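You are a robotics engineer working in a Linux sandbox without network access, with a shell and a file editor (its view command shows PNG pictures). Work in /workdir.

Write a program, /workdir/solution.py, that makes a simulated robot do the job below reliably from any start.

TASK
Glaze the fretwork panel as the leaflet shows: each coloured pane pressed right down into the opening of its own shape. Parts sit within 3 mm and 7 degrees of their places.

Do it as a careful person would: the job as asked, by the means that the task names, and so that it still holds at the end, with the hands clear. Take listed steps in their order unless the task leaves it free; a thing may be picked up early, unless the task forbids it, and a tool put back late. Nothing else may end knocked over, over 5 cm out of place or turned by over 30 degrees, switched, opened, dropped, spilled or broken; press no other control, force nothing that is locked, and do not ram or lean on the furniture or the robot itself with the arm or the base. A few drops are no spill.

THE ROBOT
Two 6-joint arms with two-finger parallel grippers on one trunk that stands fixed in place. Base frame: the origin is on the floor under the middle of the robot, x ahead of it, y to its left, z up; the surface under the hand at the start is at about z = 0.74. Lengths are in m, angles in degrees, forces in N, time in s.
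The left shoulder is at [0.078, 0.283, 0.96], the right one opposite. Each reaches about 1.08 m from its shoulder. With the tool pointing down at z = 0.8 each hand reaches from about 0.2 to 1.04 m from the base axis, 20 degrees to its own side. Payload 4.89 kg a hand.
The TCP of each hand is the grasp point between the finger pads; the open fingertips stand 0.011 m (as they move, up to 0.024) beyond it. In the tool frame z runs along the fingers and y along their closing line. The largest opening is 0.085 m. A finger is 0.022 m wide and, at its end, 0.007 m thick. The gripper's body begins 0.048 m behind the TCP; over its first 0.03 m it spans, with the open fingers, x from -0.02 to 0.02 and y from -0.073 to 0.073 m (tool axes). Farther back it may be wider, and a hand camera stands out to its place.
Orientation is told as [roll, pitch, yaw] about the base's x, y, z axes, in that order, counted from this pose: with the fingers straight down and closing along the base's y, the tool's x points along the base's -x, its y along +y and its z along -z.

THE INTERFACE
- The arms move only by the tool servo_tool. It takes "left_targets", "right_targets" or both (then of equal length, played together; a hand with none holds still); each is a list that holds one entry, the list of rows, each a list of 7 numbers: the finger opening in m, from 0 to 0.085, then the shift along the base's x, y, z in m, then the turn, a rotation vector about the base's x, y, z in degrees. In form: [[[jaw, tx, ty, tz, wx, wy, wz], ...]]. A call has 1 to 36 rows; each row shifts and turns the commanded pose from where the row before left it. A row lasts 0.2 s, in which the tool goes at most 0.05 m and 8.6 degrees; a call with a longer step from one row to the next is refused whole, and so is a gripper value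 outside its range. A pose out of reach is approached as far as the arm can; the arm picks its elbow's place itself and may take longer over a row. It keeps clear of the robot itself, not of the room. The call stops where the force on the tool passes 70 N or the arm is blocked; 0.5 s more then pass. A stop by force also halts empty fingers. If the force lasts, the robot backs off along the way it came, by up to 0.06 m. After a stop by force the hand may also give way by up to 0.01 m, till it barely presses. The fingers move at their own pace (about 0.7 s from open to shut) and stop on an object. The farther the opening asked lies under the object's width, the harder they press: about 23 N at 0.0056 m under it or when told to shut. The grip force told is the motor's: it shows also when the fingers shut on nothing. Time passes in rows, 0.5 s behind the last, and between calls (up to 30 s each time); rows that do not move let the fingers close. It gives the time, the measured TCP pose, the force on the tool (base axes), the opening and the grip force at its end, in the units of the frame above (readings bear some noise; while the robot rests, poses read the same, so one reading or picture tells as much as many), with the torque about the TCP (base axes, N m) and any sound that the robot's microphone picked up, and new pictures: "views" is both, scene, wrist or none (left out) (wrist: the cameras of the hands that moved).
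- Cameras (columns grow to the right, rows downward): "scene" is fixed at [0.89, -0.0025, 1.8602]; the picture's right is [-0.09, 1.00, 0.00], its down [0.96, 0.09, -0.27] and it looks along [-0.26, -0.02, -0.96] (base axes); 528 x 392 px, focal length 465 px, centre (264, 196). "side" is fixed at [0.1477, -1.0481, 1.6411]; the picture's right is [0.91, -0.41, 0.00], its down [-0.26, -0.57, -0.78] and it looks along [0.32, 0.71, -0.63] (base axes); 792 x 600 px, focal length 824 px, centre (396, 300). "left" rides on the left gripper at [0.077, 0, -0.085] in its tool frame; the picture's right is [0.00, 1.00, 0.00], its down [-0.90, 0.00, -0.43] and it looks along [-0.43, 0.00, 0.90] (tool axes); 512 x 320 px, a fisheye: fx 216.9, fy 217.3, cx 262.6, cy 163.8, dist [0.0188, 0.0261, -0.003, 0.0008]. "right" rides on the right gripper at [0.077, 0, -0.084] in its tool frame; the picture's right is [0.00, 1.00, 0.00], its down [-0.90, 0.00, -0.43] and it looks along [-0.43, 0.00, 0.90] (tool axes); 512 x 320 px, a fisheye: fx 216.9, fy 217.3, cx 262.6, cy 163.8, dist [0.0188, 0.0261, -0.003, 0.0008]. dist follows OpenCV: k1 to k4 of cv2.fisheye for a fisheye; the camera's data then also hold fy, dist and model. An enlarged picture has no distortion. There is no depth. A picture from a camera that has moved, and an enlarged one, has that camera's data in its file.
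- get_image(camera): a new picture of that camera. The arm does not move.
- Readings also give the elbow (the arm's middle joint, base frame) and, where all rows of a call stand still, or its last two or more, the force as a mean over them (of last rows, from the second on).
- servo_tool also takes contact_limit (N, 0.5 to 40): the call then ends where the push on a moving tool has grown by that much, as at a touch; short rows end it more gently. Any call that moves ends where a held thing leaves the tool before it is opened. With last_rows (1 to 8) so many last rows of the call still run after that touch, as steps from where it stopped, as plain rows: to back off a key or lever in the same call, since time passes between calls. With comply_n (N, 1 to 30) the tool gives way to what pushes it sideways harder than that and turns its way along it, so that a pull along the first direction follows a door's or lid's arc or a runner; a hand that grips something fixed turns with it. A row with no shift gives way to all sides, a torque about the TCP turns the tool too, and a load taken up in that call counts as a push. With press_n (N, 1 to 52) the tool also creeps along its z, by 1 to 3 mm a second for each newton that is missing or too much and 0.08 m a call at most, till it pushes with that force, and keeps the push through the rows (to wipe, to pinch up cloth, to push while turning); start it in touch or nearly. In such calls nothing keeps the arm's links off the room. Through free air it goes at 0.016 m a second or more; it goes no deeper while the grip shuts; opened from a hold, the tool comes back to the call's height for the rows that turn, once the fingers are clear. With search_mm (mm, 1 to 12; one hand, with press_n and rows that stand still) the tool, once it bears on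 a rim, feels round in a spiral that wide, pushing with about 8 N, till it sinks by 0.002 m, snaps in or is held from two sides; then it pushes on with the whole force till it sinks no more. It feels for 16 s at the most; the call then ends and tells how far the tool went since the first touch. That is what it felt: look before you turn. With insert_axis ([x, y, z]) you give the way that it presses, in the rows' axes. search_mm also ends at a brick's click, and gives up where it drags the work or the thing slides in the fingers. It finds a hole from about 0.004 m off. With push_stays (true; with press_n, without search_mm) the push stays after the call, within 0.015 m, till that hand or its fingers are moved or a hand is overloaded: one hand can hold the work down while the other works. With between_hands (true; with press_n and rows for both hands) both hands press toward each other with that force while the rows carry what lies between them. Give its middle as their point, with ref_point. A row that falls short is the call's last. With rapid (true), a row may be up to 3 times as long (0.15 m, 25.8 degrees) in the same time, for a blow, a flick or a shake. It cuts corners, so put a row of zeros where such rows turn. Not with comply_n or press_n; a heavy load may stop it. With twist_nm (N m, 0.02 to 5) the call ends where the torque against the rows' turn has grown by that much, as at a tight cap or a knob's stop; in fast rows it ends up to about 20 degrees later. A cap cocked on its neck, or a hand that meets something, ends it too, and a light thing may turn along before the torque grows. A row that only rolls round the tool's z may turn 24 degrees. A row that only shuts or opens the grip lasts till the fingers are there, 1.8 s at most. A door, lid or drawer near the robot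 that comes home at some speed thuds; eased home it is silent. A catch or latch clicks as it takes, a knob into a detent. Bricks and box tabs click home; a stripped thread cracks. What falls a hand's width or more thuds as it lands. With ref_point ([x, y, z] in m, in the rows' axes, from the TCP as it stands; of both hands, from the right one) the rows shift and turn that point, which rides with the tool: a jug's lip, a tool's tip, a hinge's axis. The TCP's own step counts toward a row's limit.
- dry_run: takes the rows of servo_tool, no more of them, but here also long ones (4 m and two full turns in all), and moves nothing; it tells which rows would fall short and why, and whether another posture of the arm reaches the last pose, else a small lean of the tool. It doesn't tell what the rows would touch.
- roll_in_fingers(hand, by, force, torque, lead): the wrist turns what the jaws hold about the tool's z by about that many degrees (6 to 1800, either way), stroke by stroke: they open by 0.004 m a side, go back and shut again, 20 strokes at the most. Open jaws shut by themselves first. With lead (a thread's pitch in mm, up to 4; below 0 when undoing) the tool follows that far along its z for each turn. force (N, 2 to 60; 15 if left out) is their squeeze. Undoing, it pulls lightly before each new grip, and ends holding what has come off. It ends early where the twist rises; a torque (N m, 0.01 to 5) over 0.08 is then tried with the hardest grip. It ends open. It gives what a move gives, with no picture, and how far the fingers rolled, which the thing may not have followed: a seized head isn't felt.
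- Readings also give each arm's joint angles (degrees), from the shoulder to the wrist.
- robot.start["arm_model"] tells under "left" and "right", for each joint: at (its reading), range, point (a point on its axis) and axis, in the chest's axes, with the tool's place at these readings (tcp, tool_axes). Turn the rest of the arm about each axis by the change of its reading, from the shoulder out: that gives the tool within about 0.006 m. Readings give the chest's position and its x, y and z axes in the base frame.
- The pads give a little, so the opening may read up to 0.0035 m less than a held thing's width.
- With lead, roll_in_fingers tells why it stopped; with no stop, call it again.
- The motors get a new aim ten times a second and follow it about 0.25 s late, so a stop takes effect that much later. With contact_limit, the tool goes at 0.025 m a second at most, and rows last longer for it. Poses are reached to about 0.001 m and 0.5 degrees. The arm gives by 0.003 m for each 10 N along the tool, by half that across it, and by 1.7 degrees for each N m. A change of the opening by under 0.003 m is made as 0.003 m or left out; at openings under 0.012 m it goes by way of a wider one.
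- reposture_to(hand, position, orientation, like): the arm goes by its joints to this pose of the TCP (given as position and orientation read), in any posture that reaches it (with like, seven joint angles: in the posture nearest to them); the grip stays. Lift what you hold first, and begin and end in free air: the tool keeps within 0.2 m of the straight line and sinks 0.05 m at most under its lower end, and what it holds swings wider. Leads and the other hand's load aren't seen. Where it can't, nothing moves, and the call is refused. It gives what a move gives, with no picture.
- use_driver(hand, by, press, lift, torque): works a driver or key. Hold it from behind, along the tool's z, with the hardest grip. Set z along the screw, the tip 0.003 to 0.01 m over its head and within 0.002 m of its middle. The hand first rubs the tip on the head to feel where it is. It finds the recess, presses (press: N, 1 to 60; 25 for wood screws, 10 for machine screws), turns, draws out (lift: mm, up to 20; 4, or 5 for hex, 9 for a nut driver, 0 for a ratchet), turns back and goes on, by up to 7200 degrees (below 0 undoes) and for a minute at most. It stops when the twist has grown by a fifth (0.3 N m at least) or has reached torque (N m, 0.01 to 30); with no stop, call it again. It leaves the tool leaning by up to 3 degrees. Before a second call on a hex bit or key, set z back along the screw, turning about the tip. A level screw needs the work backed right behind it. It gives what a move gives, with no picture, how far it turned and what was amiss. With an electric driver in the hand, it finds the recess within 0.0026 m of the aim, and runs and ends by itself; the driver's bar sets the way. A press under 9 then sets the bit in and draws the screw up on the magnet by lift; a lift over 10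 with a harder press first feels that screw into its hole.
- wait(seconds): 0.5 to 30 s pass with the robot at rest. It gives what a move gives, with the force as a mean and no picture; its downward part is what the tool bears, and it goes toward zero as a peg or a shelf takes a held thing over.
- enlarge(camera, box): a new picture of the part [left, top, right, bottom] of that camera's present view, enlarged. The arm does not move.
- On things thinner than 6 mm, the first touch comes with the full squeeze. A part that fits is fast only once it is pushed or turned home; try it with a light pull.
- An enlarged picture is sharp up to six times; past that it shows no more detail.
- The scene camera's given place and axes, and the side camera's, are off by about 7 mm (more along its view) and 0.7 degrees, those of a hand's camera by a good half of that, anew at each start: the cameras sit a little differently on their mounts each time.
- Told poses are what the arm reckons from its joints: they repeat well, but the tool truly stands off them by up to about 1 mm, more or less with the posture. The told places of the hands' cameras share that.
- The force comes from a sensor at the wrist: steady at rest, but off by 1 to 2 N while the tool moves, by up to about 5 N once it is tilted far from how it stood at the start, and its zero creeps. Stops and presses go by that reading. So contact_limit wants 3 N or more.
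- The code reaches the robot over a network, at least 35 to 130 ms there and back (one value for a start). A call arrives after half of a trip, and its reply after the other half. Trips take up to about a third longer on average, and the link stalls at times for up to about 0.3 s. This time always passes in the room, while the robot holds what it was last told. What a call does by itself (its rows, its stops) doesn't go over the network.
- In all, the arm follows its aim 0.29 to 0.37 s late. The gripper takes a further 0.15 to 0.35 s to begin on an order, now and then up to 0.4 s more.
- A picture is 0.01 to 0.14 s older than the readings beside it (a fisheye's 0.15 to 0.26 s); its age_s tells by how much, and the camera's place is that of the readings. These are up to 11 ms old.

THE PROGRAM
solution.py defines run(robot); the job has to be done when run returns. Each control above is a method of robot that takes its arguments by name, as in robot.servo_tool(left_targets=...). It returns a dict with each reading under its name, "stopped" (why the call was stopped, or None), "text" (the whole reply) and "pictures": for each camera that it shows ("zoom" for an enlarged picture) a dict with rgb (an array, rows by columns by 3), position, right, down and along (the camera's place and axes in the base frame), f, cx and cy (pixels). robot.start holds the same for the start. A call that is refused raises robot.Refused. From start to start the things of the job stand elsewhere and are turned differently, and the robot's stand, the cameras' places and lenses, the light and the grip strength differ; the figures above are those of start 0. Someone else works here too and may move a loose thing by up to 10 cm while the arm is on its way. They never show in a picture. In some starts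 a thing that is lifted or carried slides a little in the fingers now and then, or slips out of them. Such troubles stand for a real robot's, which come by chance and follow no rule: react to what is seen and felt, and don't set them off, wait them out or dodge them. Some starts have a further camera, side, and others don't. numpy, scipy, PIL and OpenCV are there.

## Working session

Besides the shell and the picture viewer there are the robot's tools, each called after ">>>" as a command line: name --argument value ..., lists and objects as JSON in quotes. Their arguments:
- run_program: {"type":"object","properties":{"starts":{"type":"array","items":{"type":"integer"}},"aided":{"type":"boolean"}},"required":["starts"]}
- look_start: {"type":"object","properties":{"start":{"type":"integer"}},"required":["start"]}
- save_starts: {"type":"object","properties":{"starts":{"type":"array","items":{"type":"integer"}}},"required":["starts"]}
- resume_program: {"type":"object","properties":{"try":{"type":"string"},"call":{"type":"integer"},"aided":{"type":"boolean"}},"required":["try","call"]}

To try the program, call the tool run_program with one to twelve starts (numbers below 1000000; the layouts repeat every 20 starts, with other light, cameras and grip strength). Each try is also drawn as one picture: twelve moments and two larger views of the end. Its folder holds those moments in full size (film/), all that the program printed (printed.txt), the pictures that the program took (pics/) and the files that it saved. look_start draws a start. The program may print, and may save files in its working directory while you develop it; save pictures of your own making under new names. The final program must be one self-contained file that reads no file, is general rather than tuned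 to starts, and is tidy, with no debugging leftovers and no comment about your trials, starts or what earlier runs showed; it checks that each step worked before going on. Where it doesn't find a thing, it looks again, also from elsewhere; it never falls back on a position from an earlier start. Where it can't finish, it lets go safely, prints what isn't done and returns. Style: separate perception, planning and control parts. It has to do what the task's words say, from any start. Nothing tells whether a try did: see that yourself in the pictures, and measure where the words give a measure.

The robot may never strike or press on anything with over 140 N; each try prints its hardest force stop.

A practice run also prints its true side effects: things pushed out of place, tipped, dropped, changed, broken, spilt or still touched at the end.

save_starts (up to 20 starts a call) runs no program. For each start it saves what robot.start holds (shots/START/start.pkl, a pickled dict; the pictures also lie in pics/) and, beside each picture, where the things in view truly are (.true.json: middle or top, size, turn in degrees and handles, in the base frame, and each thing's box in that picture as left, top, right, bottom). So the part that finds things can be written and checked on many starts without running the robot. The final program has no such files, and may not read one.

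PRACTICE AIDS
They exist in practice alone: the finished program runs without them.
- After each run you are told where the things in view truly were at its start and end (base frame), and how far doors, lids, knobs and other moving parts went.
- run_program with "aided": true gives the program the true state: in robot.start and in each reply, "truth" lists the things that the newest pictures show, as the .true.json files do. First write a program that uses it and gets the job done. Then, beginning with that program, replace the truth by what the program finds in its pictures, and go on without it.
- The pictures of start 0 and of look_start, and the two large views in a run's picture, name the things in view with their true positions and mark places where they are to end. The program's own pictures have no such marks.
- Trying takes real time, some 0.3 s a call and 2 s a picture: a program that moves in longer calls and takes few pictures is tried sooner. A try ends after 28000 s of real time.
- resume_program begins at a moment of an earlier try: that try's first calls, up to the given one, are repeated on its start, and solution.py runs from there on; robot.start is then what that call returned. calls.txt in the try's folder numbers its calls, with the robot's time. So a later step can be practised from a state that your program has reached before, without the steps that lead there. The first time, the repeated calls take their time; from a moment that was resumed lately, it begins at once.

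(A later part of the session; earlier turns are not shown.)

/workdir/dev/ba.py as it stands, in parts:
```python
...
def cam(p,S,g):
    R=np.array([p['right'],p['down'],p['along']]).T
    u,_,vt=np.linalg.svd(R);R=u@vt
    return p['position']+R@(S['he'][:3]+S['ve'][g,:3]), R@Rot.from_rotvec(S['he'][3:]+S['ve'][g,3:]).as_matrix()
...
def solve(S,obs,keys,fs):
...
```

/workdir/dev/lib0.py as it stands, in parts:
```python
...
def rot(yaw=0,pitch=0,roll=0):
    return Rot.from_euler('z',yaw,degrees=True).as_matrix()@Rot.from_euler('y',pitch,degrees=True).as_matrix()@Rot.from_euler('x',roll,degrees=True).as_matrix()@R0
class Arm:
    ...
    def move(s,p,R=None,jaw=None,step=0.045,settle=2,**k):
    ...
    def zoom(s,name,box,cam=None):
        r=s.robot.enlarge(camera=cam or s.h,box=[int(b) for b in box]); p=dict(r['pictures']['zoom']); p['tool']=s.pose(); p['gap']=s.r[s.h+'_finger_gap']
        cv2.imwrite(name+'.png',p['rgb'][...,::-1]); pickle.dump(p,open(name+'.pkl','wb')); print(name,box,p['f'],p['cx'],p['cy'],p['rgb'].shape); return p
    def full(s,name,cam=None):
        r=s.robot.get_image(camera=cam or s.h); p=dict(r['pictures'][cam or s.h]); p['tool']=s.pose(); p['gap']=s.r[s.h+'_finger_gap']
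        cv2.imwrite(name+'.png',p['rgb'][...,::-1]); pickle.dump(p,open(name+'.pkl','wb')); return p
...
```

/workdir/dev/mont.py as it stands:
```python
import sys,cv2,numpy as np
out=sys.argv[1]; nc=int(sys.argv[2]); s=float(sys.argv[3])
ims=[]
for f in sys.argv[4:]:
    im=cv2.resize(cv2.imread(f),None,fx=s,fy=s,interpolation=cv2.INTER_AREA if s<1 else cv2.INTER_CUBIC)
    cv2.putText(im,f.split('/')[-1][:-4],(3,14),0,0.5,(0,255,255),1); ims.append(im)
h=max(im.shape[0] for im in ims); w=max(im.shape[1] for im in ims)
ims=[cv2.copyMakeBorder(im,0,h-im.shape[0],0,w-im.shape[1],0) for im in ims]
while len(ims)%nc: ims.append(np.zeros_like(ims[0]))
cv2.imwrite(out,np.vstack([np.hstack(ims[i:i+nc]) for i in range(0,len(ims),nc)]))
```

```bash
cd /workdir; cat runs/005_start8/printed.txt | tr -s ' ' | cut -c1-150
```

```text
move [0.45 0.5 1.05] t 1.9 [0.4498, 0.5, 1.0498] [-0.1, 0.0, 0.0] F [0.8, -0.1, -0.6] gap 0.0851 0.0 [-31.3, -14.8, 0.0, 116.4, 101.5, 90.0, -31.3] No
move [0.75 0. 0.85] t 4.7 [0.7498, 0.0003, 0.8494] [0.0, -0.1, 0.1] F [-0.2, -0.4, 0.0] gap 0.0851 0.1 [21.8, 50.8, 0.0, 59.8, 110.6, 90.0, 21.7] None
axis 1
[0. 0.25 0. 0. 0. 0. ] [0. 0. 0.] [0.0, -0.1, 0.1] [21.8, 50.8, 0.0, 59.8, 110.6, 90.0, 21.7] 5.7
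[0. 0.5 0. 0. 0. 0. ] [0. 0. 0.] [0.0, -0.1, 0.1] [21.8, 50.8, 0.0, 59.8, 110.6, 90.0, 21.7] 6.7
[0. 0.75 0. 0. 0. 0. ] [0. 0.2 0.3] [0.0, -0.1, 0.1] [21.8, 50.8, 0.0, 59.7, 110.6, 90.0, 21.8] 7.8
[0. 1. 0. 0. 0. 0.] [0. 0.2 0.3] [0.0, -0.1, 0.1] [21.8, 50.8, 0.0, 59.7, 110.6, 90.0, 21.8] 8.8
[0. 1.25 0. 0. 0. 0. ] [0.1 1. 0.4] [0.0, -0.1, 0.1] [21.9, 50.8, 0.0, 59.6, 110.5, 90.0, 21.8] 9.8
[0. 1.5 0. 0. 0. 0. ] [0.1 1. 0.4] [0.0, -0.1, 0.1] [21.9, 50.8, 0.0, 59.6, 110.5, 90.0, 21.8] 10.8
[0. 1.75 0. 0. 0. 0. ] [0.1 1. 0.4] [0.0, -0.1, 0.1] [21.9, 50.8, 0.0, 59.6, 110.5, 90.0, 21.8] 11.9
[0. 2. 0. 0. 0. 0.] [0.1 1. 0.4] [0.0, -0.1, 0.0] [21.9, 50.8, 0.0, 59.6, 110.5, 90.0, 21.8] 12.9
[0. 2.25 0. 0. 0. 0. ] [0.1 1. 0.4] [0.0, -0.1, 0.0] [21.9, 50.8, 0.0, 59.6, 110.5, 90.0, 21.8] 13.9
[0. 2.5 0. 0. 0. 0. ] [0. 2.2 0.5] [0.0, -0.1, 0.1] [22.0, 50.9, 0.0, 59.4, 110.4, 90.0, 21.9] 14.9
[0. 2.75 0. 0. 0. 0. ] [0. 2.2 0.5] [0.0, -0.1, 0.0] [22.0, 50.9, 0.0, 59.4, 110.4, 90.0, 21.9] 16.0
[0. 3. 0. 0. 0. 0.] [0. 2.2 0.6] [0.0, -0.1, 0.0] [22.0, 50.9, 0.0, 59.4, 110.4, 90.0, 21.9] 17.0
[0. 2.75 0. 0. 0. 0. ] [0. 2.2 0.6] [0.0, -0.1, 0.0] [22.0, 50.9, 0.0, 59.4, 110.4, 90.0, 21.9] 18.0
[0. 2.5 0. 0. 0. 0. ] [0. 2.2 0.6] [0.0, -0.1, 0.0] [22.0, 50.9, 0.0, 59.4, 110.4, 90.0, 21.9] 19.0
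[0. 2.25 0. 0. 0. 0. ] [0. 2.2 0.6] [0.0, -0.1, 0.0] [22.0, 50.9, 0.0, 59.4, 110.4, 90.0, 21.9] 20.1
[0. 2. 0. 0. 0. 0.] [0. 1.3 0.5] [0.0, -0.1, 0.0] [21.9, 50.8, 0.0, 59.6, 110.5, 90.0, 21.8] 21.1
[0. 1.75 0. 0. 0. 0. ] [0. 1.4 0.5] [0.0, -0.1, 0.0] [21.9, 50.8, 0.0, 59.6, 110.5, 90.0, 21.8] 22.1
[0. 1.5 0. 0. 0. 0. ] [0. 1.4 0.5] [0.0, -0.1, 0.0] [21.9, 50.8, 0.0, 59.6, 110.5, 90.0, 21.8] 23.1
[0. 1.25 0. 0. 0. 0. ] [0. 1.4 0.5] [0.0, -0.1, 0.1] [21.9, 50.8, 0.0, 59.6, 110.5, 90.0, 21.8] 24.2
[0. 1. 0. 0. 0. 0.] [0. 1.4 0.5] [0.0, -0.1, 0.0] [21.9, 50.8, 0.0, 59.6, 110.5, 90.0, 21.8] 25.2
[0. 0.75 0. 0. 0. 0. ] [0.2 0.3 0.5] [0.0, -0.1, 0.0] [21.8, 50.8, 0.0, 59.7, 110.6, 90.0, 21.8] 26.2
[0. 0.5 0. 0. 0. 0. ] [0.1 0.4 0.5] [0.0, -0.1, 0.1] [21.8, 50.8, 0.0, 59.7, 110.6, 90.0, 21.8] 27.2
[0. 0.25 0. 0. 0. 0. ] [0.1 0.4 0.5] [0.0, -0.1, 0.1] [21.8, 50.8, 0.0, 59.7, 110.6, 90.0, 21.8] 28.3
[0. 0. 0. 0. 0. 0.] [0.1 0.4 0.5] [0.0, -0.1, 0.1] [21.8, 50.8, 0.0, 59.7, 110.6, 90.0, 21.8] 29.3
axis 0
[0.25 0. 0. 0. 0. 0. ] [0.1 0.4 0.5] [0.0, -0.1, 0.1] [21.8, 50.8, 0.0, 59.7, 110.6, 90.0, 21.8] 30.3
[0.5 0. 0. 0. 0. 0. ] [0.1 0.4 0.5] [0.0, -0.1, 0.1] [21.8, 50.8, 0.0, 59.7, 110.6, 90.0, 21.8] 31.3
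[0.75 0. 0. 0. 0. 0. ] [0.1 0.4 0.5] [0.0, -0.1, 0.0] [21.8, 50.8, 0.0, 59.7, 110.6, 90.0, 21.8] 32.3
[1. 0. 0. 0. 0. 0.] [1.2 0. 0.5] [0.0, -0.1, 0.0] [21.8, 50.9, 0.0, 59.4, 110.4, 90.0, 21.8] 33.4
[1.25 0. 0. 0. 0. 0. ] [1.2 0.1 0.5] [0.0, -0.1, 0.1] [21.8, 50.9, 0.0, 59.5, 110.4, 90.0, 21.8] 34.4
[1.5 0. 0. 0. 0. 0. ] [1.2 0.1 0.5] [0.0, -0.1, 0.0] [21.8, 50.9, 0.0, 59.4, 110.4, 90.0, 21.8] 35.4
[1.75 0. 0. 0. 0. 0. ] [1.2 0.1 0.5] [0.0, -0.1, 0.1] [21.8, 50.9, 0.0, 59.5, 110.4, 90.0, 21.8] 36.5
[2. 0. 0. 0. 0. 0.] [1.2 0.1 0.5] [0.0, -0.1, 0.1] [21.8, 50.9, 0.0, 59.4, 110.4, 90.0, 21.8] 37.5
[2.25 0. 0. 0. 0. 0. ] [1.9 0.4 0.5] [0.0, -0.1, 0.0] [21.8, 51.0, 0.0, 59.2, 110.3, 90.0, 21.7] 38.5
[2.5 0. 0. 0. 0. 0. ] [1.9 0.4 0.5] [0.0, -0.1, 0.0] [21.8, 51.0, 0.0, 59.2, 110.3, 90.0, 21.7] 39.5
[2.75 0. 0. 0. 0. 0. ] [1.9 0.4 0.5] [0.0, -0.1, 0.0] [21.8, 51.0, 0.0, 59.2, 110.3, 90.0, 21.7] 40.5
[3. 0. 0. 0. 0. 0.] [1.9 0.4 0.5] [0.0, -0.1, 0.0] [21.8, 51.0, 0.0, 59.2, 110.3, 90.0, 21.7] 41.5
[2.75 0. 0. 0. 0. 0. ] [1.9 0.4 0.5] [0.0, -0.1, 0.0] [21.8, 51.0, 0.0, 59.2, 110.3, 90.0, 21.7] 42.6
[2.5 0. 0. 0. 0. 0. ] [1.9 0.4 0.5] [0.0, -0.1, 0.1] [21.8, 51.0, 0.0, 59.2, 110.3, 90.0, 21.7] 43.6
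[2.25 0. 0. 0. 0. 0. ] [1.9 0.4 0.5] [0.0, -0.1, 0.1] [21.8, 51.0, 0.0, 59.2, 110.3, 90.0, 21.7] 44.6
[2. 0. 0. 0. 0. 0.] [1.9 0.4 0.5] [0.0, -0.1, 0.1] [21.8, 51.0, 0.0, 59.2, 110.3, 90.0, 21.7] 45.7
[1.75 0. 0. 0. 0. 0. ] [1.9 0.4 0.5] [0.0, -0.1, 0.1] [21.8, 51.0, 0.0, 59.2, 110.3, 90.0, 21.7] 46.7
[1.5 0. 0. 0. 0. 0. ] [1.1 0.4 0.5] [0.0, -0.1, 0.1] [21.8, 50.9, 0.0, 59.4, 110.4, 90.0, 21.8] 47.7
[1.25 0. 0. 0. 0. 0. ] [1.1 0.4 0.4] [0.0, -0.1, 0.0] [21.8, 50.9, 0.0, 59.4, 110.4, 90.0, 21.8] 48.7
[1. 0. 0. 0. 0. 0.] [1.1 0.4 0.4] [0.0, -0.1, 0.0] [21.8, 50.9, 0.0, 59.4, 110.4, 90.0, 21.8] 49.8
[0.75 0. 0. 0. 0. 0. ] [1.1 0.4 0.4] [0.0, -0.1, 0.1] [21.8, 50.9, 0.0, 59.4, 110.4, 90.0, 21.8] 50.8
[0.5 0. 0. 0. 0. 0. ] [1.1 0.4 0.4] [0.0, -0.1, 0.1] [21.8, 50.9, 0.0, 59.4, 110.4, 90.0, 21.8] 51.8
[0.25 0. 0. 0. 0. 0. ] [0.1 0.3 0.5] [0.0, -0.1, 0.1] [21.8, 50.8, 0.0, 59.7, 110.6, 90.0, 21.8] 52.8
[0. 0. 0. 0. 0. 0.] [0.1 0.2 0.5] [0.0, -0.1, 0.1] [21.8, 50.8, 0.0, 59.7, 110.5, 90.0, 21.8] 53.8
axis 2
[0. 0. 0.25 0. 0. 0. ] [0.1 0.2 0.6] [0.0, -0.1, 0.1] [21.8, 50.8, 0.0, 59.7, 110.5, 90.0, 21.8] 54.9
[0. 0. 0.5 0. 0. 0. ] [0.1 0.2 0.5] [0.0, -0.1, 0.0] [21.8, 50.8, 0.0, 59.7, 110.6, 90.0, 21.8] 55.9
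[0. 0. 0.75 0. 0. 0. ] [0.1 0.6 1.5] [0.0, -0.1, 0.0] [21.8, 50.7, 0.0, 59.6, 110.4, 90.0, 21.8] 56.9
[0. 0. 1. 0. 0. 0.] [0.1 0.6 1.5] [0.0, -0.1, 0.0] [21.8, 50.7, 0.0, 59.6, 110.4, 90.0, 21.8] 58.0
[0. 0. 1.25 0. 0. 0. ] [0.1 0.5 1.5] [0.0, -0.1, 0.1] [21.8, 50.7, 0.0, 59.6, 110.4, 90.0, 21.8] 59.0
[0. 0. 1.5 0. 0. 0. ] [0.1 0.5 1.5] [0.0, -0.1, 0.0] [21.8, 50.7, 0.0, 59.6, 110.4, 90.0, 21.8] 60.0
[0. 0. 1.75 0. 0. 0. ] [0.1 0.6 1.5] [0.0, -0.1, 0.0] [21.8, 50.7, 0.0, 59.6, 110.4, 90.0, 21.8] 61.0
[0. 0. 2. 0. 0. 0.] [0.1 0.2 2.5] [0.0, -0.1, 0.1] [21.8, 50.7, 0.0, 59.6, 110.3, 90.0, 21.8] 62.0
[0. 0. 2.25 0. 0. 0. ] [0.1 0.2 2.5] [0.0, -0.1, 0.0] [21.8, 50.7, 0.0, 59.6, 110.3, 90.0, 21.8] 63.1
[0. 0. 2.5 0. 0. 0. ] [0.1 0.2 2.5] [0.0, -0.1, 0.1] [21.8, 50.7, 0.0, 59.6, 110.3, 90.0, 21.8] 64.1
[0. 0. 2.75 0. 0. 0. ] [0.1 0.2 2.5] [0.0, -0.1, 0.1] [21.8, 50.7, 0.0, 59.6, 110.3, 90.0, 21.8] 65.1
[0. 0. 3. 0. 0. 0.] [0.1 0.2 2.5] [0.0, -0.1, 0.1] [21.8, 50.7, 0.0, 59.6, 110.3, 90.0, 21.8] 66.2
[0. 0. 2.75 0. 0. 0. ] [0.1 0.2 2.5] [0.0, -0.1, 0.0] [21.8, 50.7, 0.0, 59.6, 110.3, 90.0, 21.8] 67.2
[0. 0. 2.5 0. 0. 0. ] [0.1 0.2 2.5] [0.0, -0.1, 0.0] [21.8, 50.7, 0.0, 59.6, 110.3, 90.0, 21.8] 68.2
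[0. 0. 2.25 0. 0. 0. ] [0.1 0.2 2.5] [0.0, -0.1, 0.0] [21.8, 50.7, 0.0, 59.6, 110.3, 90.0, 21.8] 69.2
[0. 0. 2. 0. 0. 0.] [0.1 0.2 2.5] [0.0, -0.1, 0.0] [21.8, 50.7, 0.0, 59.6, 110.3, 90.0, 21.8] 70.2
[0. 0. 1.75 0. 0. 0. ] [0.1 0.2 2.5] [0.0, -0.1, 0.0] [21.8, 50.7, 0.0, 59.6, 110.3, 90.0, 21.8] 71.3
[0. 0. 1.5 0. 0. 0. ] [0.2 0.6 1.7] [0.0, -0.1, 0.0] [21.8, 50.7, 0.0, 59.6, 110.4, 90.0, 21.8] 72.3
[0. 0. 1.25 0. 0. 0. ] [0.2 0.6 1.7] [0.0, -0.1, 0.0] [21.8, 50.7, 0.0, 59.6, 110.4, 90.0, 21.8] 73.3
[0. 0. 1. 0. 0. 0.] [0.2 0.6 1.7] [0.0, -0.1, 0.1] [21.8, 50.7, 0.0, 59.6, 110.4, 90.0, 21.8] 74.3
[0. 0. 0.75 0. 0. 0. ] [0.2 0.6 1.7] [0.0, -0.1, 0.1] [21.8, 50.7, 0.0, 59.6, 110.4, 90.0, 21.8] 75.4
[0. 0. 0.5 0. 0. 0. ] [0.2 0.6 1.7] [0.0, -0.1, 0.0] [21.8, 50.7, 0.0, 59.6, 110.4, 90.0, 21.8] 76.4
[0. 0. 0.25 0. 0. 0. ] [0.2 0.3 0.5] [0.0, -0.1, 0.1] [21.8, 50.8, 0.0, 59.7, 110.5, 90.0, 21.8] 77.4
[0. 0. 0. 0. 0. 0.] [0.2 0.3 0.5] [0.0, -0.1, 0.0] [21.8, 50.8, 0.0, 59.7, 110.5, 90.0, 21.8] 78.5
axis 5
[0. 0. 0. 0. 0. 0.1] [0.2 0.3 0.5] [0.0, -0.1, 0.0] [21.8, 50.8, 0.0, 59.7, 110.5, 90.0, 21.8] 79.5
[0. 0. 0. 0. 0. 0.2] [0.2 0.3 0.5] [0.0, -0.1, 0.0] [21.8, 50.8, 0.0, 59.7, 110.5, 90.0, 21.8] 80.5
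[0. 0. 0. 0. 0. 0.3] [0.2 0.3 0.5] [0.0, -0.1, 0.1] [21.8, 50.8, 0.0, 59.7, 110.5, 90.0, 21.8] 81.7
[0. 0. 0. 0. 0. 0.4] [0.2 0.3 0.5] [0.0, -0.1, 0.6] [21.8, 50.8, 0.0, 59.7, 110.5, 90.0, 21.3] 82.8
[0. 0. 0. 0. 0. 0.5] [0.2 0.4 0.5] [0.0, -0.1, 0.6] [21.8, 50.8, 0.0, 59.7, 110.5, 90.0, 21.3] 83.8
[0. 0. 0. 0. 0. 0.6] [0.2 0.4 0.5] [0.0, -0.1, 0.6] [21.8, 50.8, 0.0, 59.7, 110.5, 90.0, 21.3] 84.8
[0. 0. 0. 0. 0. 0.7] [0.2 0.4 0.5] [0.0, -0.1, 0.6] [21.8, 50.8, 0.0, 59.7, 110.5, 90.0, 21.3] 85.8
[0. 0. 0. 0. 0. 0.8] [0.2 0.4 0.5] [0.0, -0.1, 0.6] [21.8, 50.8, 0.0, 59.7, 110.5, 90.0, 21.3] 86.8
[0. 0. 0. 0. 0. 0.9] [0.2 0.4 0.5] [0.0, -0.1, 1.1] [21.8, 50.8, 0.0, 59.7, 110.5, 90.0, 20.8] 87.9
[0. 0. 0. 0. 0. 1.] [0.2 0.4 0.5] [0.0, -0.1, 1.1] [21.8, 50.8, 0.0, 59.7, 110.5, 90.0, 20.8] 88.9
[0. 0. 0. 0. 0. 1.1] [0.2 0.3 0.5] [0.0, -0.1, 1.1] [21.8, 50.8, 0.0, 59.7, 110.5, 90.0, 20.8] 89.9
[0. 0. 0. 0. 0. 1.2] [0.2 0.3 0.5] [0.0, -0.1, 1.1] [21.8, 50.8, 0.0, 59.7, 110.5, 90.0, 20.8] 90.9
[0. 0. 0. 0. 0. 1.1] [0.2 0.4 0.5] [0.0, -0.1, 1.1] [21.8, 50.8, 0.0, 59.7, 110.5, 90.0, 20.8] 92.0
[0. 0. 0. 0. 0. 1.] [0.2 0.4 0.5] [0.0, -0.1, 1.1] [21.8, 50.8, 0.0, 59.7, 110.5, 90.0, 20.8] 93.0
[0. 0. 0. 0. 0. 0.9] [0.2 0.4 0.5] [0.0, -0.1, 1.1] [21.8, 50.8, 0.0, 59.7, 110.5, 90.0, 20.8] 94.0
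[0. 0. 0. 0. 0. 0.8] [0.2 0.4 0.5] [0.0, -0.1, 1.1] [21.8, 50.8, 0.0, 59.7, 110.5, 90.0, 20.8] 95.0
[0. 0. 0. 0. 0. 0.7] [0.2 0.4 0.5] [0.0, -0.1, 0.6] [21.8, 50.8, 0.0, 59.7, 110.5, 90.0, 21.3] 96.0
[0. 0. 0. 0. 0. 0.6] [0.2 0.4 0.5] [0.0, -0.1, 0.6] [21.8, 50.8, 0.0, 59.7, 110.5, 90.0, 21.3] 97.1
[0. 0. 0. 0. 0. 0.5] [0.2 0.4 0.5] [0.0, -0.1, 0.6] [21.8, 50.8, 0.0, 59.7, 110.5, 90.0, 21.3] 98.1
[0. 0. 0. 0. 0. 0.4] [0.2 0.4 0.5] [0.0, -0.1, 0.6] [21.8, 50.8, 0.0, 59.7, 110.5, 90.0, 21.3] 99.1
[0. 0. 0. 0. 0. 0.3] [0.2 0.4 0.5] [0.0, -0.1, 0.6] [21.8, 50.8, 0.0, 59.7, 110.5, 90.0, 21.3] 100.1
[0. 0. 0. 0. 0. 0.2] [ 0. -0.7 0.5] [0.0, -0.1, 0.0] [21.8, 50.7, 0.0, 59.8, 110.6, 90.0, 21.7] 101.2
[0. 0. 0. 0. 0. 0.1] [ 0. -0.7 0.5] [0.0, -0.1, 0.1] [21.8, 50.7, 0.0, 59.8, 110.6, 90.0, 21.7] 102.2
[0. 0. 0. 0. 0. 0.] [ 0. -0.7 0.5] [0.0, -0.1, 0.1] [21.8, 50.7, 0.0, 59.8, 110.6, 90.0, 21.7] 103.3
out and back
[ 0. 0. 10. 0. 0. 0.] [-0.2 -0.5 10.2] [0.0, -0.1, 0.1] [21.8, 50.2, 0.0, 59.3, 109.6, 90.0, 21.7] 104.3
[0. 0. 0. 0. 0. 0.] [ 0. -0.4 0.8] [0.0, -0.1, 0.1] [21.8, 50.7, 0.0, 59.8, 110.6, 90.0, 21.7] 105.3
[ 0. 0. 10. 0. 0. 0.] [ 0.1 -0.6 10.8] [0.0, -0.1, 0.1] [21.8, 50.1, 0.0, 59.3, 109.5, 90.0, 21.7] 106.3
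[0. 0. 0. 0. 0. 0.] [ 0.1 -0.5 0.9] [0.0, -0.1, 0.1] [21.8, 50.7, 0.0, 59.8, 110.6, 90.0, 21.7] 107.3
[ 0. 0. 10. 0. 0. 0.] [ 0. -0.5 10.7] [0.0, -0.1, 0.1] [21.8, 50.1, 0.0, 59.3, 109.6, 90.0, 21.7] 108.4
[0. 0. 0. 0. 0. 0.] [ 0. -0.4 0.9] [0.0, -0.1, 0.1] [21.8, 50.7, 0.0, 59.8, 110.6, 90.0, 21.7] 109.4
[ 0. 0. 10. 0. 0. 0.] [-0.2 -0.6 10. ] [0.0, -0.1, 0.1] [21.8, 50.2, 0.0, 59.3, 109.6, 90.0, 21.7] 110.4
[0. 0. 0. 0. 0. 0.] [ 0.2 -0.5 0.1] [0.0, -0.1, 0.1] [21.8, 50.7, 0.0, 59.8, 110.7, 90.0, 21.7] 111.4
[ 0. 0. 10. 0. 0. 0.] [ 0. -0.3 10.3] [0.0, -0.1, 0.1] [21.8, 50.1, 0.0, 59.3, 109.6, 90.0, 21.7] 112.5
[0. 0. 0. 0. 0. 0.] [ 0. -0.2 0.7] [0.0, -0.1, 0.1] [21.8, 50.7, 0.0, 59.9, 110.6, 90.0, 21.7] 113.5
[ 0. 0. 10. 0. 0. 0.] [-0.2 -0.4 10.5] [0.0, -0.1, 0.1] [21.8, 50.1, 0.0, 59.4, 109.6, 90.0, 21.7] 114.6
[0. 0. 0. 0. 0. 0.] [-0.2 -0.5 0.9] [0.0, -0.1, 0.1] [21.8, 50.7, 0.0, 59.9, 110.6, 90.0, 21.7] 115.6
[ 0. 0. 10. 0. 0. 0.] [-0.3 -0.4 10.2] [0.0, -0.1, 0.1] [21.8, 50.1, 0.0, 59.4, 109.6, 90.0, 21.7] 116.6
[0. 0. 0. 0. 0. 0.] [ 0. -0.2 0.1] [0.0, -0.1, 0.1] [21.8, 50.7, 0.0, 59.9, 110.7, 90.0, 21.7] 117.6
[ 0. 0. 10. 0. 0. 0.] [-0.2 -0.3 10.2] [0.0, -0.1, 0.1] [21.8, 50.1, 0.0, 59.4, 109.6, 90.0, 21.7] 118.7
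[0. 0. 0. 0. 0. 0.] [-0.2 -0.1 0.6] [0.0, -0.1, 0.1] [21.8, 50.7, 0.0, 59.9, 110.7, 90.0, 21.7] 119.8
slow
[ 0. 0. -2. 0. 0. 0.] [ 0. -0.2 -1.6] [0.0, -0.1, 0.1] [21.8, 50.8, 0.0, 60.0, 110.9, 90.0, 21.7] 121.4
[ 0. 0. -4. 0. 0. 0.] [-0.3 -0.1 -3.6] [0.0, -0.1, 0.1] [21.8, 50.9, 0.0, 60.1, 111.1, 90.0, 21.7] 123.0
[ 0. 0. -6. 0. 0. 0.] [-0.2 -0.3 -5.6] [0.0, -0.1, 0.1] [21.8, 51.0, 0.0, 60.2, 111.3, 90.0, 21.7] 124.7
[ 0. 0. -8. 0. 0. 0.] [-0.3 -0.3 -7.6] [0.0, -0.1, 0.1] [21.8, 51.1, 0.0, 60.3, 111.5, 90.0, 21.7] 126.3
[ 0. 0. -10. 0. 0. 0.] [-0.2 0. -9.7] [0.0, -0.1, 0.1] [21.8, 51.2, 0.0, 60.4, 111.7, 90.0, 21.7] 127.9
[ 0. 0. -12. 0. 0. 0.] [ -0.3 -0.3 -11.6] [0.0, -0.1, 0.1] [21.8, 51.4, 0.0, 60.5, 111.9, 90.0, 21.7] 129.5
```

```bash
cd /workdir; cat > dev/panefit0.py <<'EOF'
import numpy as np,cv2,pickle,sys
sys.path.insert(0,'dev')
from scipy.spatial.transform import Rotation as Rot
from scipy.optimize import least_squares
from skimage_free import *
EOF
cat > dev/panefit0.py <<'EOF'
import numpy as np,cv2,pickle,sys
sys.path.insert(0,'dev')
from scipy.spatial.transform import Rotation as Rot
from scipy.optimize import least_squares
import ba
S=pickle.load(open('dev/S.pkl','rb'))
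V=S['V'].copy()
# gauge: outer border square and centred
bx=np.abs(V[:,0])>0.135; by=np.abs(V[:,1])>0.105
def f(x):
    c,s=np.cos(x[2]),np.sin(x[2]); W=V@np.array([[c,s],[-s,c]])+x[:2]
    return np.r_[np.abs(W[bx,0])-x[3],np.abs(W[by,1])-x[4]]
x=least_squares(f,[0,0,0,.137,.107],x_scale=1e-3).x; print(x,f(x).std())
c,s=np.cos(x[2]),np.sin(x[2]); V=V@np.array([[c,s],[-s,c]])+x[:2]
polys=[];k=0
for P in ba.polys: polys.append(V[k:k+len(P)]); k+=len(P); print([tuple(v) for v in np.round(polys[-1]*1000,1).tolist()])
pickle.dump(polys,open('dev/polys.pkl','wb'))
def inset(P,d):
    t=np.roll(P,-1,0)-P; n=np.c_[t[:,1],-t[:,0]]; n/=np.linalg.norm(n,axis=1)[:,None]; h=(n*P).sum(1)-d
    return np.array([np.linalg.solve(n[[i-1,i]],h[[i-1,i]]) for i in range(len(P))])
# rib widths
for i,P in enumerate(polys):
  for j,Q in enumerate(polys[:i]):
    for a in range(len(P)):
      for b in range(len(Q)):
        t=P[(a+1)%len(P)]-P[a]; u=Q[(b+1)%len(Q)]-Q[b]; m=P[a]+t/2; m2=Q[b]+u/2
        if np.linalg.norm(m-m2)<0.021 and t@u/np.linalg.norm(t)/np.linalg.norm(u)<-0.99 and np.linalg.norm(t)>0.025:
            print(round(1000*abs(np.cross(np.r_[t,0],np.r_[m2-m,0])[2])/np.linalg.norm(t),2),end=' ')
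print()
ang=np.radians(np.arange(360)); N=np.c_[np.cos(ang),np.sin(ang)]
for k,(pi,xy,yaw) in enumerate([(13,(0.524,-0.255),-76),(11,(0.633,-0.256),-83),(15,(0.619,-0.162),-143)]):
  for y in (0,90,170):
    p=pickle.load(open(f'runs/004_start8/p{k}_{y}.pkl','rb')); S['ve']*=0; C=ba.cam(p,S,0)
    im=cv2.resize(p['rgb'],None,fx=4,fy=4,interpolation=cv2.INTER_CUBIC).astype('f4'); sat=(im.max(2)-im.min(2))/(im.max(2)+20)
    m=((sat>0.25)|(im.max(2)>170)).astype('u1'); n,l=cv2.connectedComponents(m); pts=np.argwhere(l==l[1024,1024])[:,::-1]
    h=cv2.convexHull(pts)[:,0]; u=(h+0.5)/4
    ray=np.c_[(u[:,0]-p['cx'])/p['f'],(u[:,1]-p['cy'])/p['f'],np.ones(len(u))]@C[1].T
    X=C[0]+ray*((0.76-C[0][2])/ray[:,2])[:,None]; H=(X[:,:2]@N.T).max(0); sc=(C[0][2]-0.76)/(C[0][2]-0.74)
    h=np.minimum(H,(H-(1-sc)*(N@C[0][:2]))/sc)
    P=polys[pi]; P=P-(P.max(0)+P.min(0))/2
    def g(x):
        Q=inset(P,x[3]+x[4]); c,s=np.cos(x[2]),np.sin(x[2]); Q=Q@np.array([[c,s],[-s,c]])+x[:2]
        return (Q@N.T).max(0)+x[4]-h
    r=least_squares(g,[*xy,np.radians(yaw),0.0006,0.003],x_scale=[1e-3,1e-3,.02,1e-3,1e-3]); x=r.x
    print(k,y,np.round(x[:2],4),round(np.degrees(x[2]),2),'c',round(x[3]*1000,2),'r',round(x[4]*1000,2),'rms',round(r.fun.std()*1000,3))
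EOF
python3 dev/panefit0.py; python3 -c "
import json
for t in json.load(open('/workdir/shots/0/pics/000_scene.true.json'))['things']: print(t['name'],t['size'],end='; ')"
```

```text
[3.57046293e-04 5.22866508e-05 2.77284848e-03 1.36854317e-01
 1.06924597e-01] 2.6747412047273167e-05
[(70.0, 80.4), (86.8, 60.7), (136.8, 79.8), (136.8, 107.0), (60.1, 107.0)]
[(-10.7, 58.4), (-0.6, 46.9), (53.2, 79.7), (43.0, 107.0), (-2.2, 106.9)]
[(-81.5, 89.3), (-61.8, 53.8), (-26.2, 62.5), (-18.5, 106.9), (-80.8, 106.9)]
[(-136.8, 57.9), (-97.5, 91.3), (-96.9, 106.9), (-136.8, 106.9)]
[(90.1, 23.3), (136.9, 4.5), (136.8, 62.7), (92.0, 45.4)]
[(10.7, 12.4), (25.2, 2.3), (73.9, 22.5), (76.1, 48.5), (61.3, 65.9), (6.7, 32.6)]
[(-68.4, 9.4), (-56.7, -5.7), (-5.7, 12.8), (-9.8, 32.8), (-22.1, 47.0), (-59.6, 37.7)]
[(-136.8, 36.8), (-136.9, 16.1), (-83.3, 15.8), (-74.5, 43.6), (-91.9, 75.0)]
[(97.8, -54.0), (105.0, -60.3), (136.9, -53.9), (136.9, -12.8), (89.8, 6.1)]
[(30.3, -49.6), (81.0, -49.9), (73.8, 5.1), (32.0, -12.2)]
[(-51.1, -41.4), (14.1, -50.8), (16.0, -10.9), (2.3, -1.3), (-51.3, -20.8)]
[(-136.9, -57.6), (-67.2, -41.6), (-67.4, -17.9), (-81.3, -0.2), (-136.8, 0.1)]
[(98.4, -106.9), (136.9, -107.0), (136.9, -70.4), (108.6, -75.9)]
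[(26.3, -106.9), (81.4, -107.0), (93.2, -71.5), (87.2, -66.0), (28.1, -65.7)]
[(-47.1, -106.9), (10.2, -106.9), (12.0, -66.7), (-50.2, -57.8)]
[(-136.9, -106.9), (-63.2, -106.9), (-66.3, -57.9), (-136.9, -74.0)]
16.01 16.05 16.06 16.03 16.07 16.06 16.03 16.04 16.04 16.06 16.05 16.08 16.03 16.06 16.06 16.08 16.05 16.09 16.05 16.08 16.06 16.06 
0 0 [ 0.5233 -0.2557] -76.03 c 0.98 r 4.01 rms 0.164
0 90 [ 0.5232 -0.256 ] -75.62 c 0.98 r 4.35 rms 0.084
0 170 [ 0.523  -0.2564] -76.59 c 1.46 r 2.2 rms 0.363
1 0 [ 0.632  -0.2569] -83.01 c 0.98 r 3.72 rms 0.118
1 90 [ 0.632  -0.2568] -82.79 c 0.91 r 4.35 rms 0.086
1 170 [ 0.6319 -0.2572] -83.15 c 1.21 r 3.48 rms 0.333
2 0 [ 0.6187 -0.1631] -143.16 c 0.88 r 4.13 rms 0.093
2 90 [ 0.6183 -0.1629] -143.57 c 0.98 r 3.96 rms 0.147
2 170 [ 0.6183 -0.1629] -143.37 c 1.14 r 3.36 rms 0.223
fretwork panel [0.302, 0.242, 0.024]; blue pane [0.072, 0.046, 0.02]; yellow pane [0.06, 0.047, 0.02]; teal pane [0.064, 0.04, 0.02]; pink pane [0.035, 0.034, 0.02]; teal pane [0.068, 0.055, 0.02]; pink pane [0.065, 0.046, 0.02]; blue pane [0.048, 0.051, 0.02]; yellow pane [0.044, 0.061, 0.02]; yellow pane [0.06, 0.055, 0.02]; blue pane [0.06, 0.049, 0.02]; pink pane [0.067, 0.06, 0.02]; teal pane [0.045, 0.052, 0.02]; pink pane [0.038, 0.042, 0.02]; teal pane [0.06, 0.051, 0.02]; yellow pane [0.061, 0.057, 0.02]; 
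```

```bash
cd /workdir; cat > dev/t.py <<'EOF'
import pickle,numpy as np
polys=pickle.load(open('dev/polys.pkl','rb'))
def inset(P,d):
    t=np.roll(P,-1,0)-P; n=np.c_[t[:,1],-t[:,0]]; n/=np.linalg.norm(n,axis=1)[:,None]; h=(n*P).sum(1)-d
    return np.array([np.linalg.solve(n[[i-1,i]],h[[i-1,i]]) for i in range(len(P))])
T={15:(72,46),14:(60,47),13:(64,40),12:(35,34),11:(68,55),10:(65,46),9:(48,51),8:(44,61),7:(60,55),6:(60,49),5:(67,60),4:(45,52),3:(38,42),2:(60,51),1:(61,57)}
for r in (3,3.5,4,4.5):
  for c in (0.5,0.6,0.7,0.8,0.9,1.0):
    e=[]
    for i,s in T.items():
        Q=inset(polys[i]*1000,c+r); e+=list(np.ptp(Q,axis=0)+2*r-s)
    e=np.array(e); print(r,c,e.mean().round(2),e.min().round(2),e.max().round(2))
# shape distinctness
ang=np.radians(np.arange(360)); N=np.c_[np.cos(ang),np.sin(ang)]
H=[(inset(P*1000,4.8)@N.T).max(0)+4 for P in polys]
def d(a,b):
    F=np.c_[N,np.ones(360)*0]; best=9e9
    D=np.array([np.roll(a,k)-b for k in range(360)]); D-= (D@N/180)@N.T
    return np.sqrt((D**2).mean(1))
col='bytp tpby ybpt ptyb'.replace(' ','')
for i in range(16):
    o=sorted((round(d(H[i],H[j]).min(),2),j,col[j]) for j in range(16) if j!=i)
    s=d(H[i],H[i]); m=d(H[i],H[i][::-1])
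    print(i,col[i],'nearest',o[:2],'same colour',[x for x in o if x[2]==col[i]][0],'self',s[25:-25].min().round(2),s[25:-25].argmin()+25,'mirror',m.min().round(2), 'mirror other',min((round(d(H[i],H[j][::-1]).min(),2),j) for j in range(16) if j!=i and col[j]==col[i]))
EOF
python3 dev/t.py | sed 's/np.float64//g'
```

```text
3 0.5 1.07 0.29 2.2
3 0.6 0.85 0.08 1.93
3 0.7 0.62 -0.12 1.67
3 0.8 0.39 -0.32 1.4
3 0.9 0.16 -0.52 1.14
3 1.0 -0.07 -0.72 0.87
3.5 0.5 0.93 0.28 1.87
3.5 0.6 0.71 0.08 1.61
3.5 0.7 0.48 -0.12 1.34
3.5 0.8 0.25 -0.32 1.08
3.5 0.9 0.02 -0.52 0.82
3.5 1.0 -0.2 -0.72 0.55
4 0.5 0.8 0.28 1.55
4 0.6 0.57 0.08 1.29
4 0.7 0.34 -0.12 1.02
4 0.8 0.11 -0.32 0.76
4 0.9 -0.12 -0.52 0.49
4 1.0 -0.34 -0.78 0.23
4.5 0.5 0.66 0.22 1.23
4.5 0.6 0.43 -0.09 0.97
4.5 0.7 0.2 -0.41 0.74
4.5 0.8 -0.03 -0.72 0.52
4.5 0.9 -0.25 -1.04 0.31
4.5 1.0 -0.48 -1.36 0.11
0 b nearest [((2.97), 14, 'y'), ((2.99), 5, 'p')] same colour ((4.1), 15, 'b') self 5.25 180 mirror 3.07 mirror other ((3.61), 15)
1 y nearest [((2.31), 7, 'y'), ((2.54), 8, 'y')] same colour ((2.31), 7, 'y') self 4.69 211 mirror 2.32 mirror other ((1.93), 7)
2 t nearest [((2.79), 14, 'y'), ((2.86), 7, 'y')] same colour ((3.48), 13, 't') self 3.39 114 mirror 1.87 mirror other ((3.22), 13)
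3 p nearest [((3.29), 12, 'p'), ((5.27), 4, 't')] same colour ((3.29), 12, 'p') self 4.11 25 mirror 1.19 mirror other ((3.21), 12)
4 t nearest [((2.78), 9, 'b'), ((3.61), 6, 'b')] same colour ((4.72), 2, 't') self 2.0 117 mirror 0.4 mirror other ((4.67), 2)
5 p nearest [((2.23), 13, 't'), ((2.62), 10, 'p')] same colour ((2.62), 10, 'p') self 2.22 180 mirror 1.83 mirror other ((2.48), 10)
6 b nearest [((2.33), 8, 'y'), ((3.38), 13, 't')] same colour ((3.55), 9, 'b') self 2.33 180 mirror 1.46 mirror other ((3.05), 9)
7 y nearest [((2.31), 1, 'y'), ((2.86), 2, 't')] same colour ((2.31), 1, 'y') self 4.66 25 mirror 2.59 mirror other ((1.93), 1)
8 y nearest [((2.3), 13, 't'), ((2.33), 6, 'b')] same colour ((2.54), 1, 'y') self 3.81 180 mirror 3.24 mirror other ((2.58), 7)
9 b nearest [((2.78), 4, 't'), ((3.38), 2, 't')] same colour ((3.55), 6, 'b') self 3.51 258 mirror 1.35 mirror other ((3.05), 6)
10 p nearest [((2.62), 5, 'p'), ((2.64), 13, 't')] same colour ((2.62), 5, 'p') self 4.99 180 mirror 1.21 mirror other ((2.48), 5)
11 t nearest [((2.55), 15, 'b'), ((4.36), 14, 'y')] same colour ((5.36), 2, 't') self 4.57 180 mirror 2.21 mirror other ((5.15), 13)
12 p nearest [((3.29), 3, 'p'), ((7.1), 4, 't')] same colour ((3.29), 3, 'p') self 2.28 180 mirror 0.49 mirror other ((3.21), 3)
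13 t nearest [((2.23), 5, 'p'), ((2.3), 8, 'y')] same colour ((3.48), 2, 't') self 1.97 180 mirror 3.09 mirror other ((3.22), 2)
14 y nearest [((2.79), 2, 't'), ((2.96), 13, 't')] same colour ((3.9), 1, 'y') self 2.05 180 mirror 2.34 mirror other ((2.98), 1)
15 b nearest [((2.55), 11, 't'), ((3.59), 5, 'p')] same colour ((4.1), 0, 'b') self 3.61 180 mirror 1.51 mirror other ((3.61), 0)
```

```bash
cd /workdir; cat > dev/t.py <<'EOF'
import pickle,numpy as np
from scipy.optimize import least_squares
A=pickle.load(open('runs/002_start0/r1z.pkl','rb'));B=pickle.load(open('runs/002_start0/leaf_side.pkl','rb'))
ua=np.array([(358,141),(65,140),(65,350),(358,349)]); ub=np.array([(174,320),(452,594),(694,256),(349,26)])
def pr(p,X):
    Y=X-p['position']; d=Y@p['along']; return np.c_[p['cx']+p['f']*(Y@p['right'])/d,p['cy']+p['f']*(Y@p['down'])/d]
def cor(x):
    c,s=np.cos(x[2]),np.sin(x[2]); f=np.array([c,s,0]); l=np.array([-s,c,0]); up=f*np.cos(x[5])+np.array([0,0,np.sin(x[5])]); o=np.array([x[0],x[1],0.743])
    return np.array([o+l*x[3]/2,o-l*x[3]/2,o-l*x[3]/2+up*x[4],o+l*x[3]/2+up*x[4]])
for p,u in ((A,ua),(B,ub)):
    r=least_squares(lambda x:(pr(p,cor(x))-u).ravel(),[0.9,0,0,.39,.27,1]); print(r.x.round(4),np.degrees(r.x[5]),r.fun.round(1))
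EOF
python3 dev/t.py; cd shots; python3 ../dev/mont.py ../dev/m.png 4 0.95 $(for i in 2 4 6 10 11 14 18 19; do cp $i/pics/000_right.png /tmp/r$i.png; cp $i/pics/000_left.png /tmp/l$i.png; echo /tmp/r$i.png /tmp/l$i.png; done)
```

```text
[ 0.9232 -0.0858 -0.0036  0.4283  0.3056  1.0563] 60.52228967922599 [ 0.1 -0.3  0.1  0.3 -0.1 -0.6 -0.1  0.6]
[ 0.9212 -0.0723 -0.005   0.4243  0.3017  1.0545] 60.41578810049326 [ 0.5 -0.3 -0.4  0.2  0.4 -0.4 -0.5  0.5]
```

View /workdir/dev/m.png

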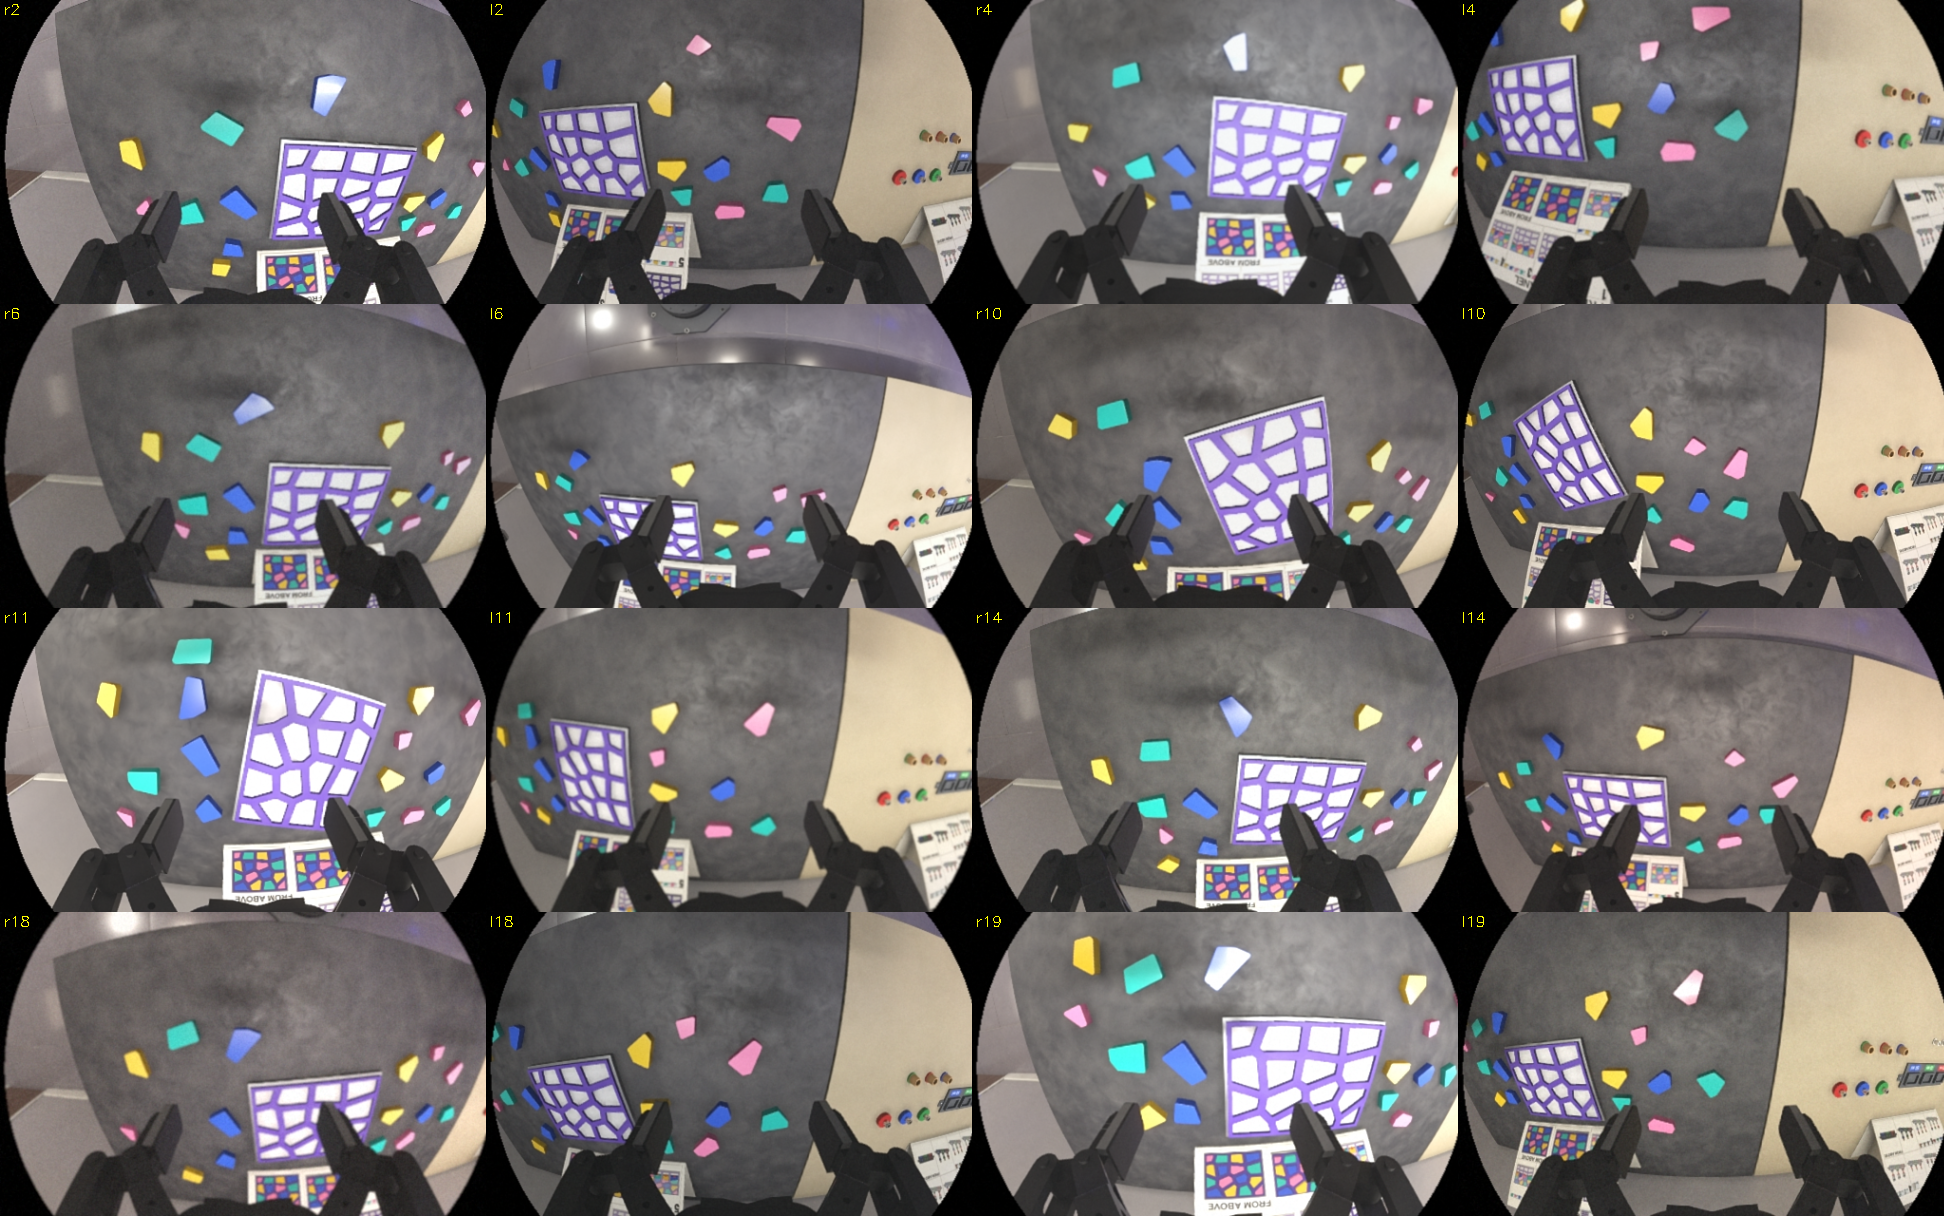

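```bash
cd /workdir; cat dev/lib0.py > solution.py; cat >> solution.py <<'EOF'
def run(robot):
    L=Arm(robot,'left'); A=Arm(robot,'right')
    A.move([0.62,-0.2,0.95],rot(0),jaw=0.045); L.r=A.r
    # left camera looks horizontally at the right hand
    L.move([0.55,0.3,1.0],rot(-90,0))
    R=rot(-90,-50)
    L.move(np.array([0.60,0.12,1.0])-R@np.array([0.077,0,-0.0845]),R,settle=3); A.r=L.r
    L.zoom('side_a',[190,20,350,200]); L.full('fa')
    A.move([0.62,-0.2,0.95],rot(90),settle=3); L.r=A.r
    L.zoom('side_b',[190,20,350,200]); L.zoom('side_c',[225,130,285,190])
EOF
```

```text
(no output)
```

>>> run_program --starts '[8]' --aided true

```text
start 8: the program ran to its end; ended at 12 s after 8 calls; force stops 0; side effects: none; picture: runs/006_start8/film.png
truly, at the start (base frame, m): fretwork panel middle [0.614, 0.056, 0.752], turned -87.0 degrees; blue pane middle [0.619, -0.162, 0.75], turned -143.0 degrees; yellow pane middle [0.733, -0.299, 0.75], turned -73.0 degrees; teal pane middle [0.524, -0.255, 0.75], turned -76.0 degrees; pink pane middle [0.412, 0.267, 0.75], turned -108.0 degrees; teal pane middle [0.633, -0.256, 0.75], turned -83.0 degrees; pink pane middle [0.468, 0.502, 0.75], turned -69.0 degrees; blue pane middle [0.718, -0.188, 0.75], turned -13.0 degrees; yellow pane middle [0.531, -0.374, 0.75], turned -145.0 degrees; yellow pane middle [0.511, 0.287, 0.75], turned -69.0 degrees; blue pane middle [0.633, 0.377, 0.75], turned -69.0 degrees; pink pane middle [0.728, 0.366, 0.75], turned -131.0 degrees; teal pane middle [0.722, 0.266, 0.75], turned -75.0 degrees; pink pane middle [0.642, -0.354, 0.75], turned -1.0 degrees; teal pane middle [0.681, 0.475, 0.75], turned 100.0 degrees; yellow pane middle [0.62, 0.273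, 0.75], turned -111.0 degrees
truly, at the end (base frame, m): fretwork panel middle [0.614, 0.056, 0.752], turned -87.0 degrees; blue pane middle [0.619, -0.162, 0.75], turned -143.0 degrees; yellow pane middle [0.733, -0.299, 0.75], turned -73.0 degrees; teal pane middle [0.524, -0.255, 0.75], turned -76.0 degrees; pink pane middle [0.412, 0.267, 0.75], turned -108.0 degrees; teal pane middle [0.633, -0.256, 0.75], turned -83.0 degrees; pink pane middle [0.468, 0.502, 0.75], turned -69.0 degrees; blue pane middle [0.718, -0.188, 0.75], turned -13.0 degrees; yellow pane middle [0.531, -0.374, 0.75], turned -145.0 degrees; yellow pane middle [0.511, 0.287, 0.75], turned -69.0 degrees; blue pane middle [0.633, 0.377, 0.75], turned -69.0 degrees; pink pane middle [0.728, 0.366, 0.75], turned -131.0 degrees; teal pane middle [0.722, 0.266, 0.75], turned -75.0 degrees; pink pane middle [0.642, -0.354, 0.75], turned -1.0 degrees; teal pane middle [0.681, 0.475, 0.75], turned 100.0 degrees; yellow pane middle [0.62, 0.273, 0.75], turned -111.0 degrees
move [ 0.62 -0.2   0.95] t 2.0 [0.6198, -0.2001, 0.9499] [0.0, -0.1, 0.0] F [0.0, 0.3, 0.0] gap 0.0451 0.1 [8.6, 18.3, 0.0, 97.7, 116.1, 90.0, 8.5] None []
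move [0.55 0.3  1.  ] t 5.5 [0.5504, 0.3, 1.0002] [-0.1, 0.1, -89.9] F [0.1, 0.2, 0.1] gap 0.0851 0.1 [-1.6, 2.9, 0.0, 108.3, 111.2, 90.1, -91.5] None []
move [0.6    0.0058 1.0047] t 8.1 [0.5997, 0.0055, 1.0034] [0.1, -50.4, -90.3] F [-4.0, -0.6, -2.2] gap 0.0851 0.1 [9.7, 20.4, 0.0, 103.7, 135.4, 40.6, -75.4] None []
side_a [190, 20, 350, 200] 517.5 232.3 420.1 (512, 512, 3)
move [ 0.62 -0.2   0.95] t 11.8 [0.6199, -0.2, 0.9502] [0.0, 0.3, 89.9] F [0.2, 0.3, -0.6] gap 0.0451 0.1 [8.7, 18.4, 0.0, 97.5, 115.9, 90.3, -81.2] None []
side_b [190, 20, 350, 200] 517.5 232.3 420.1 (512, 512, 3)
side_c [225, 130, 285, 190] 1821.8 321.7 288.2 (512, 512, 3)
```

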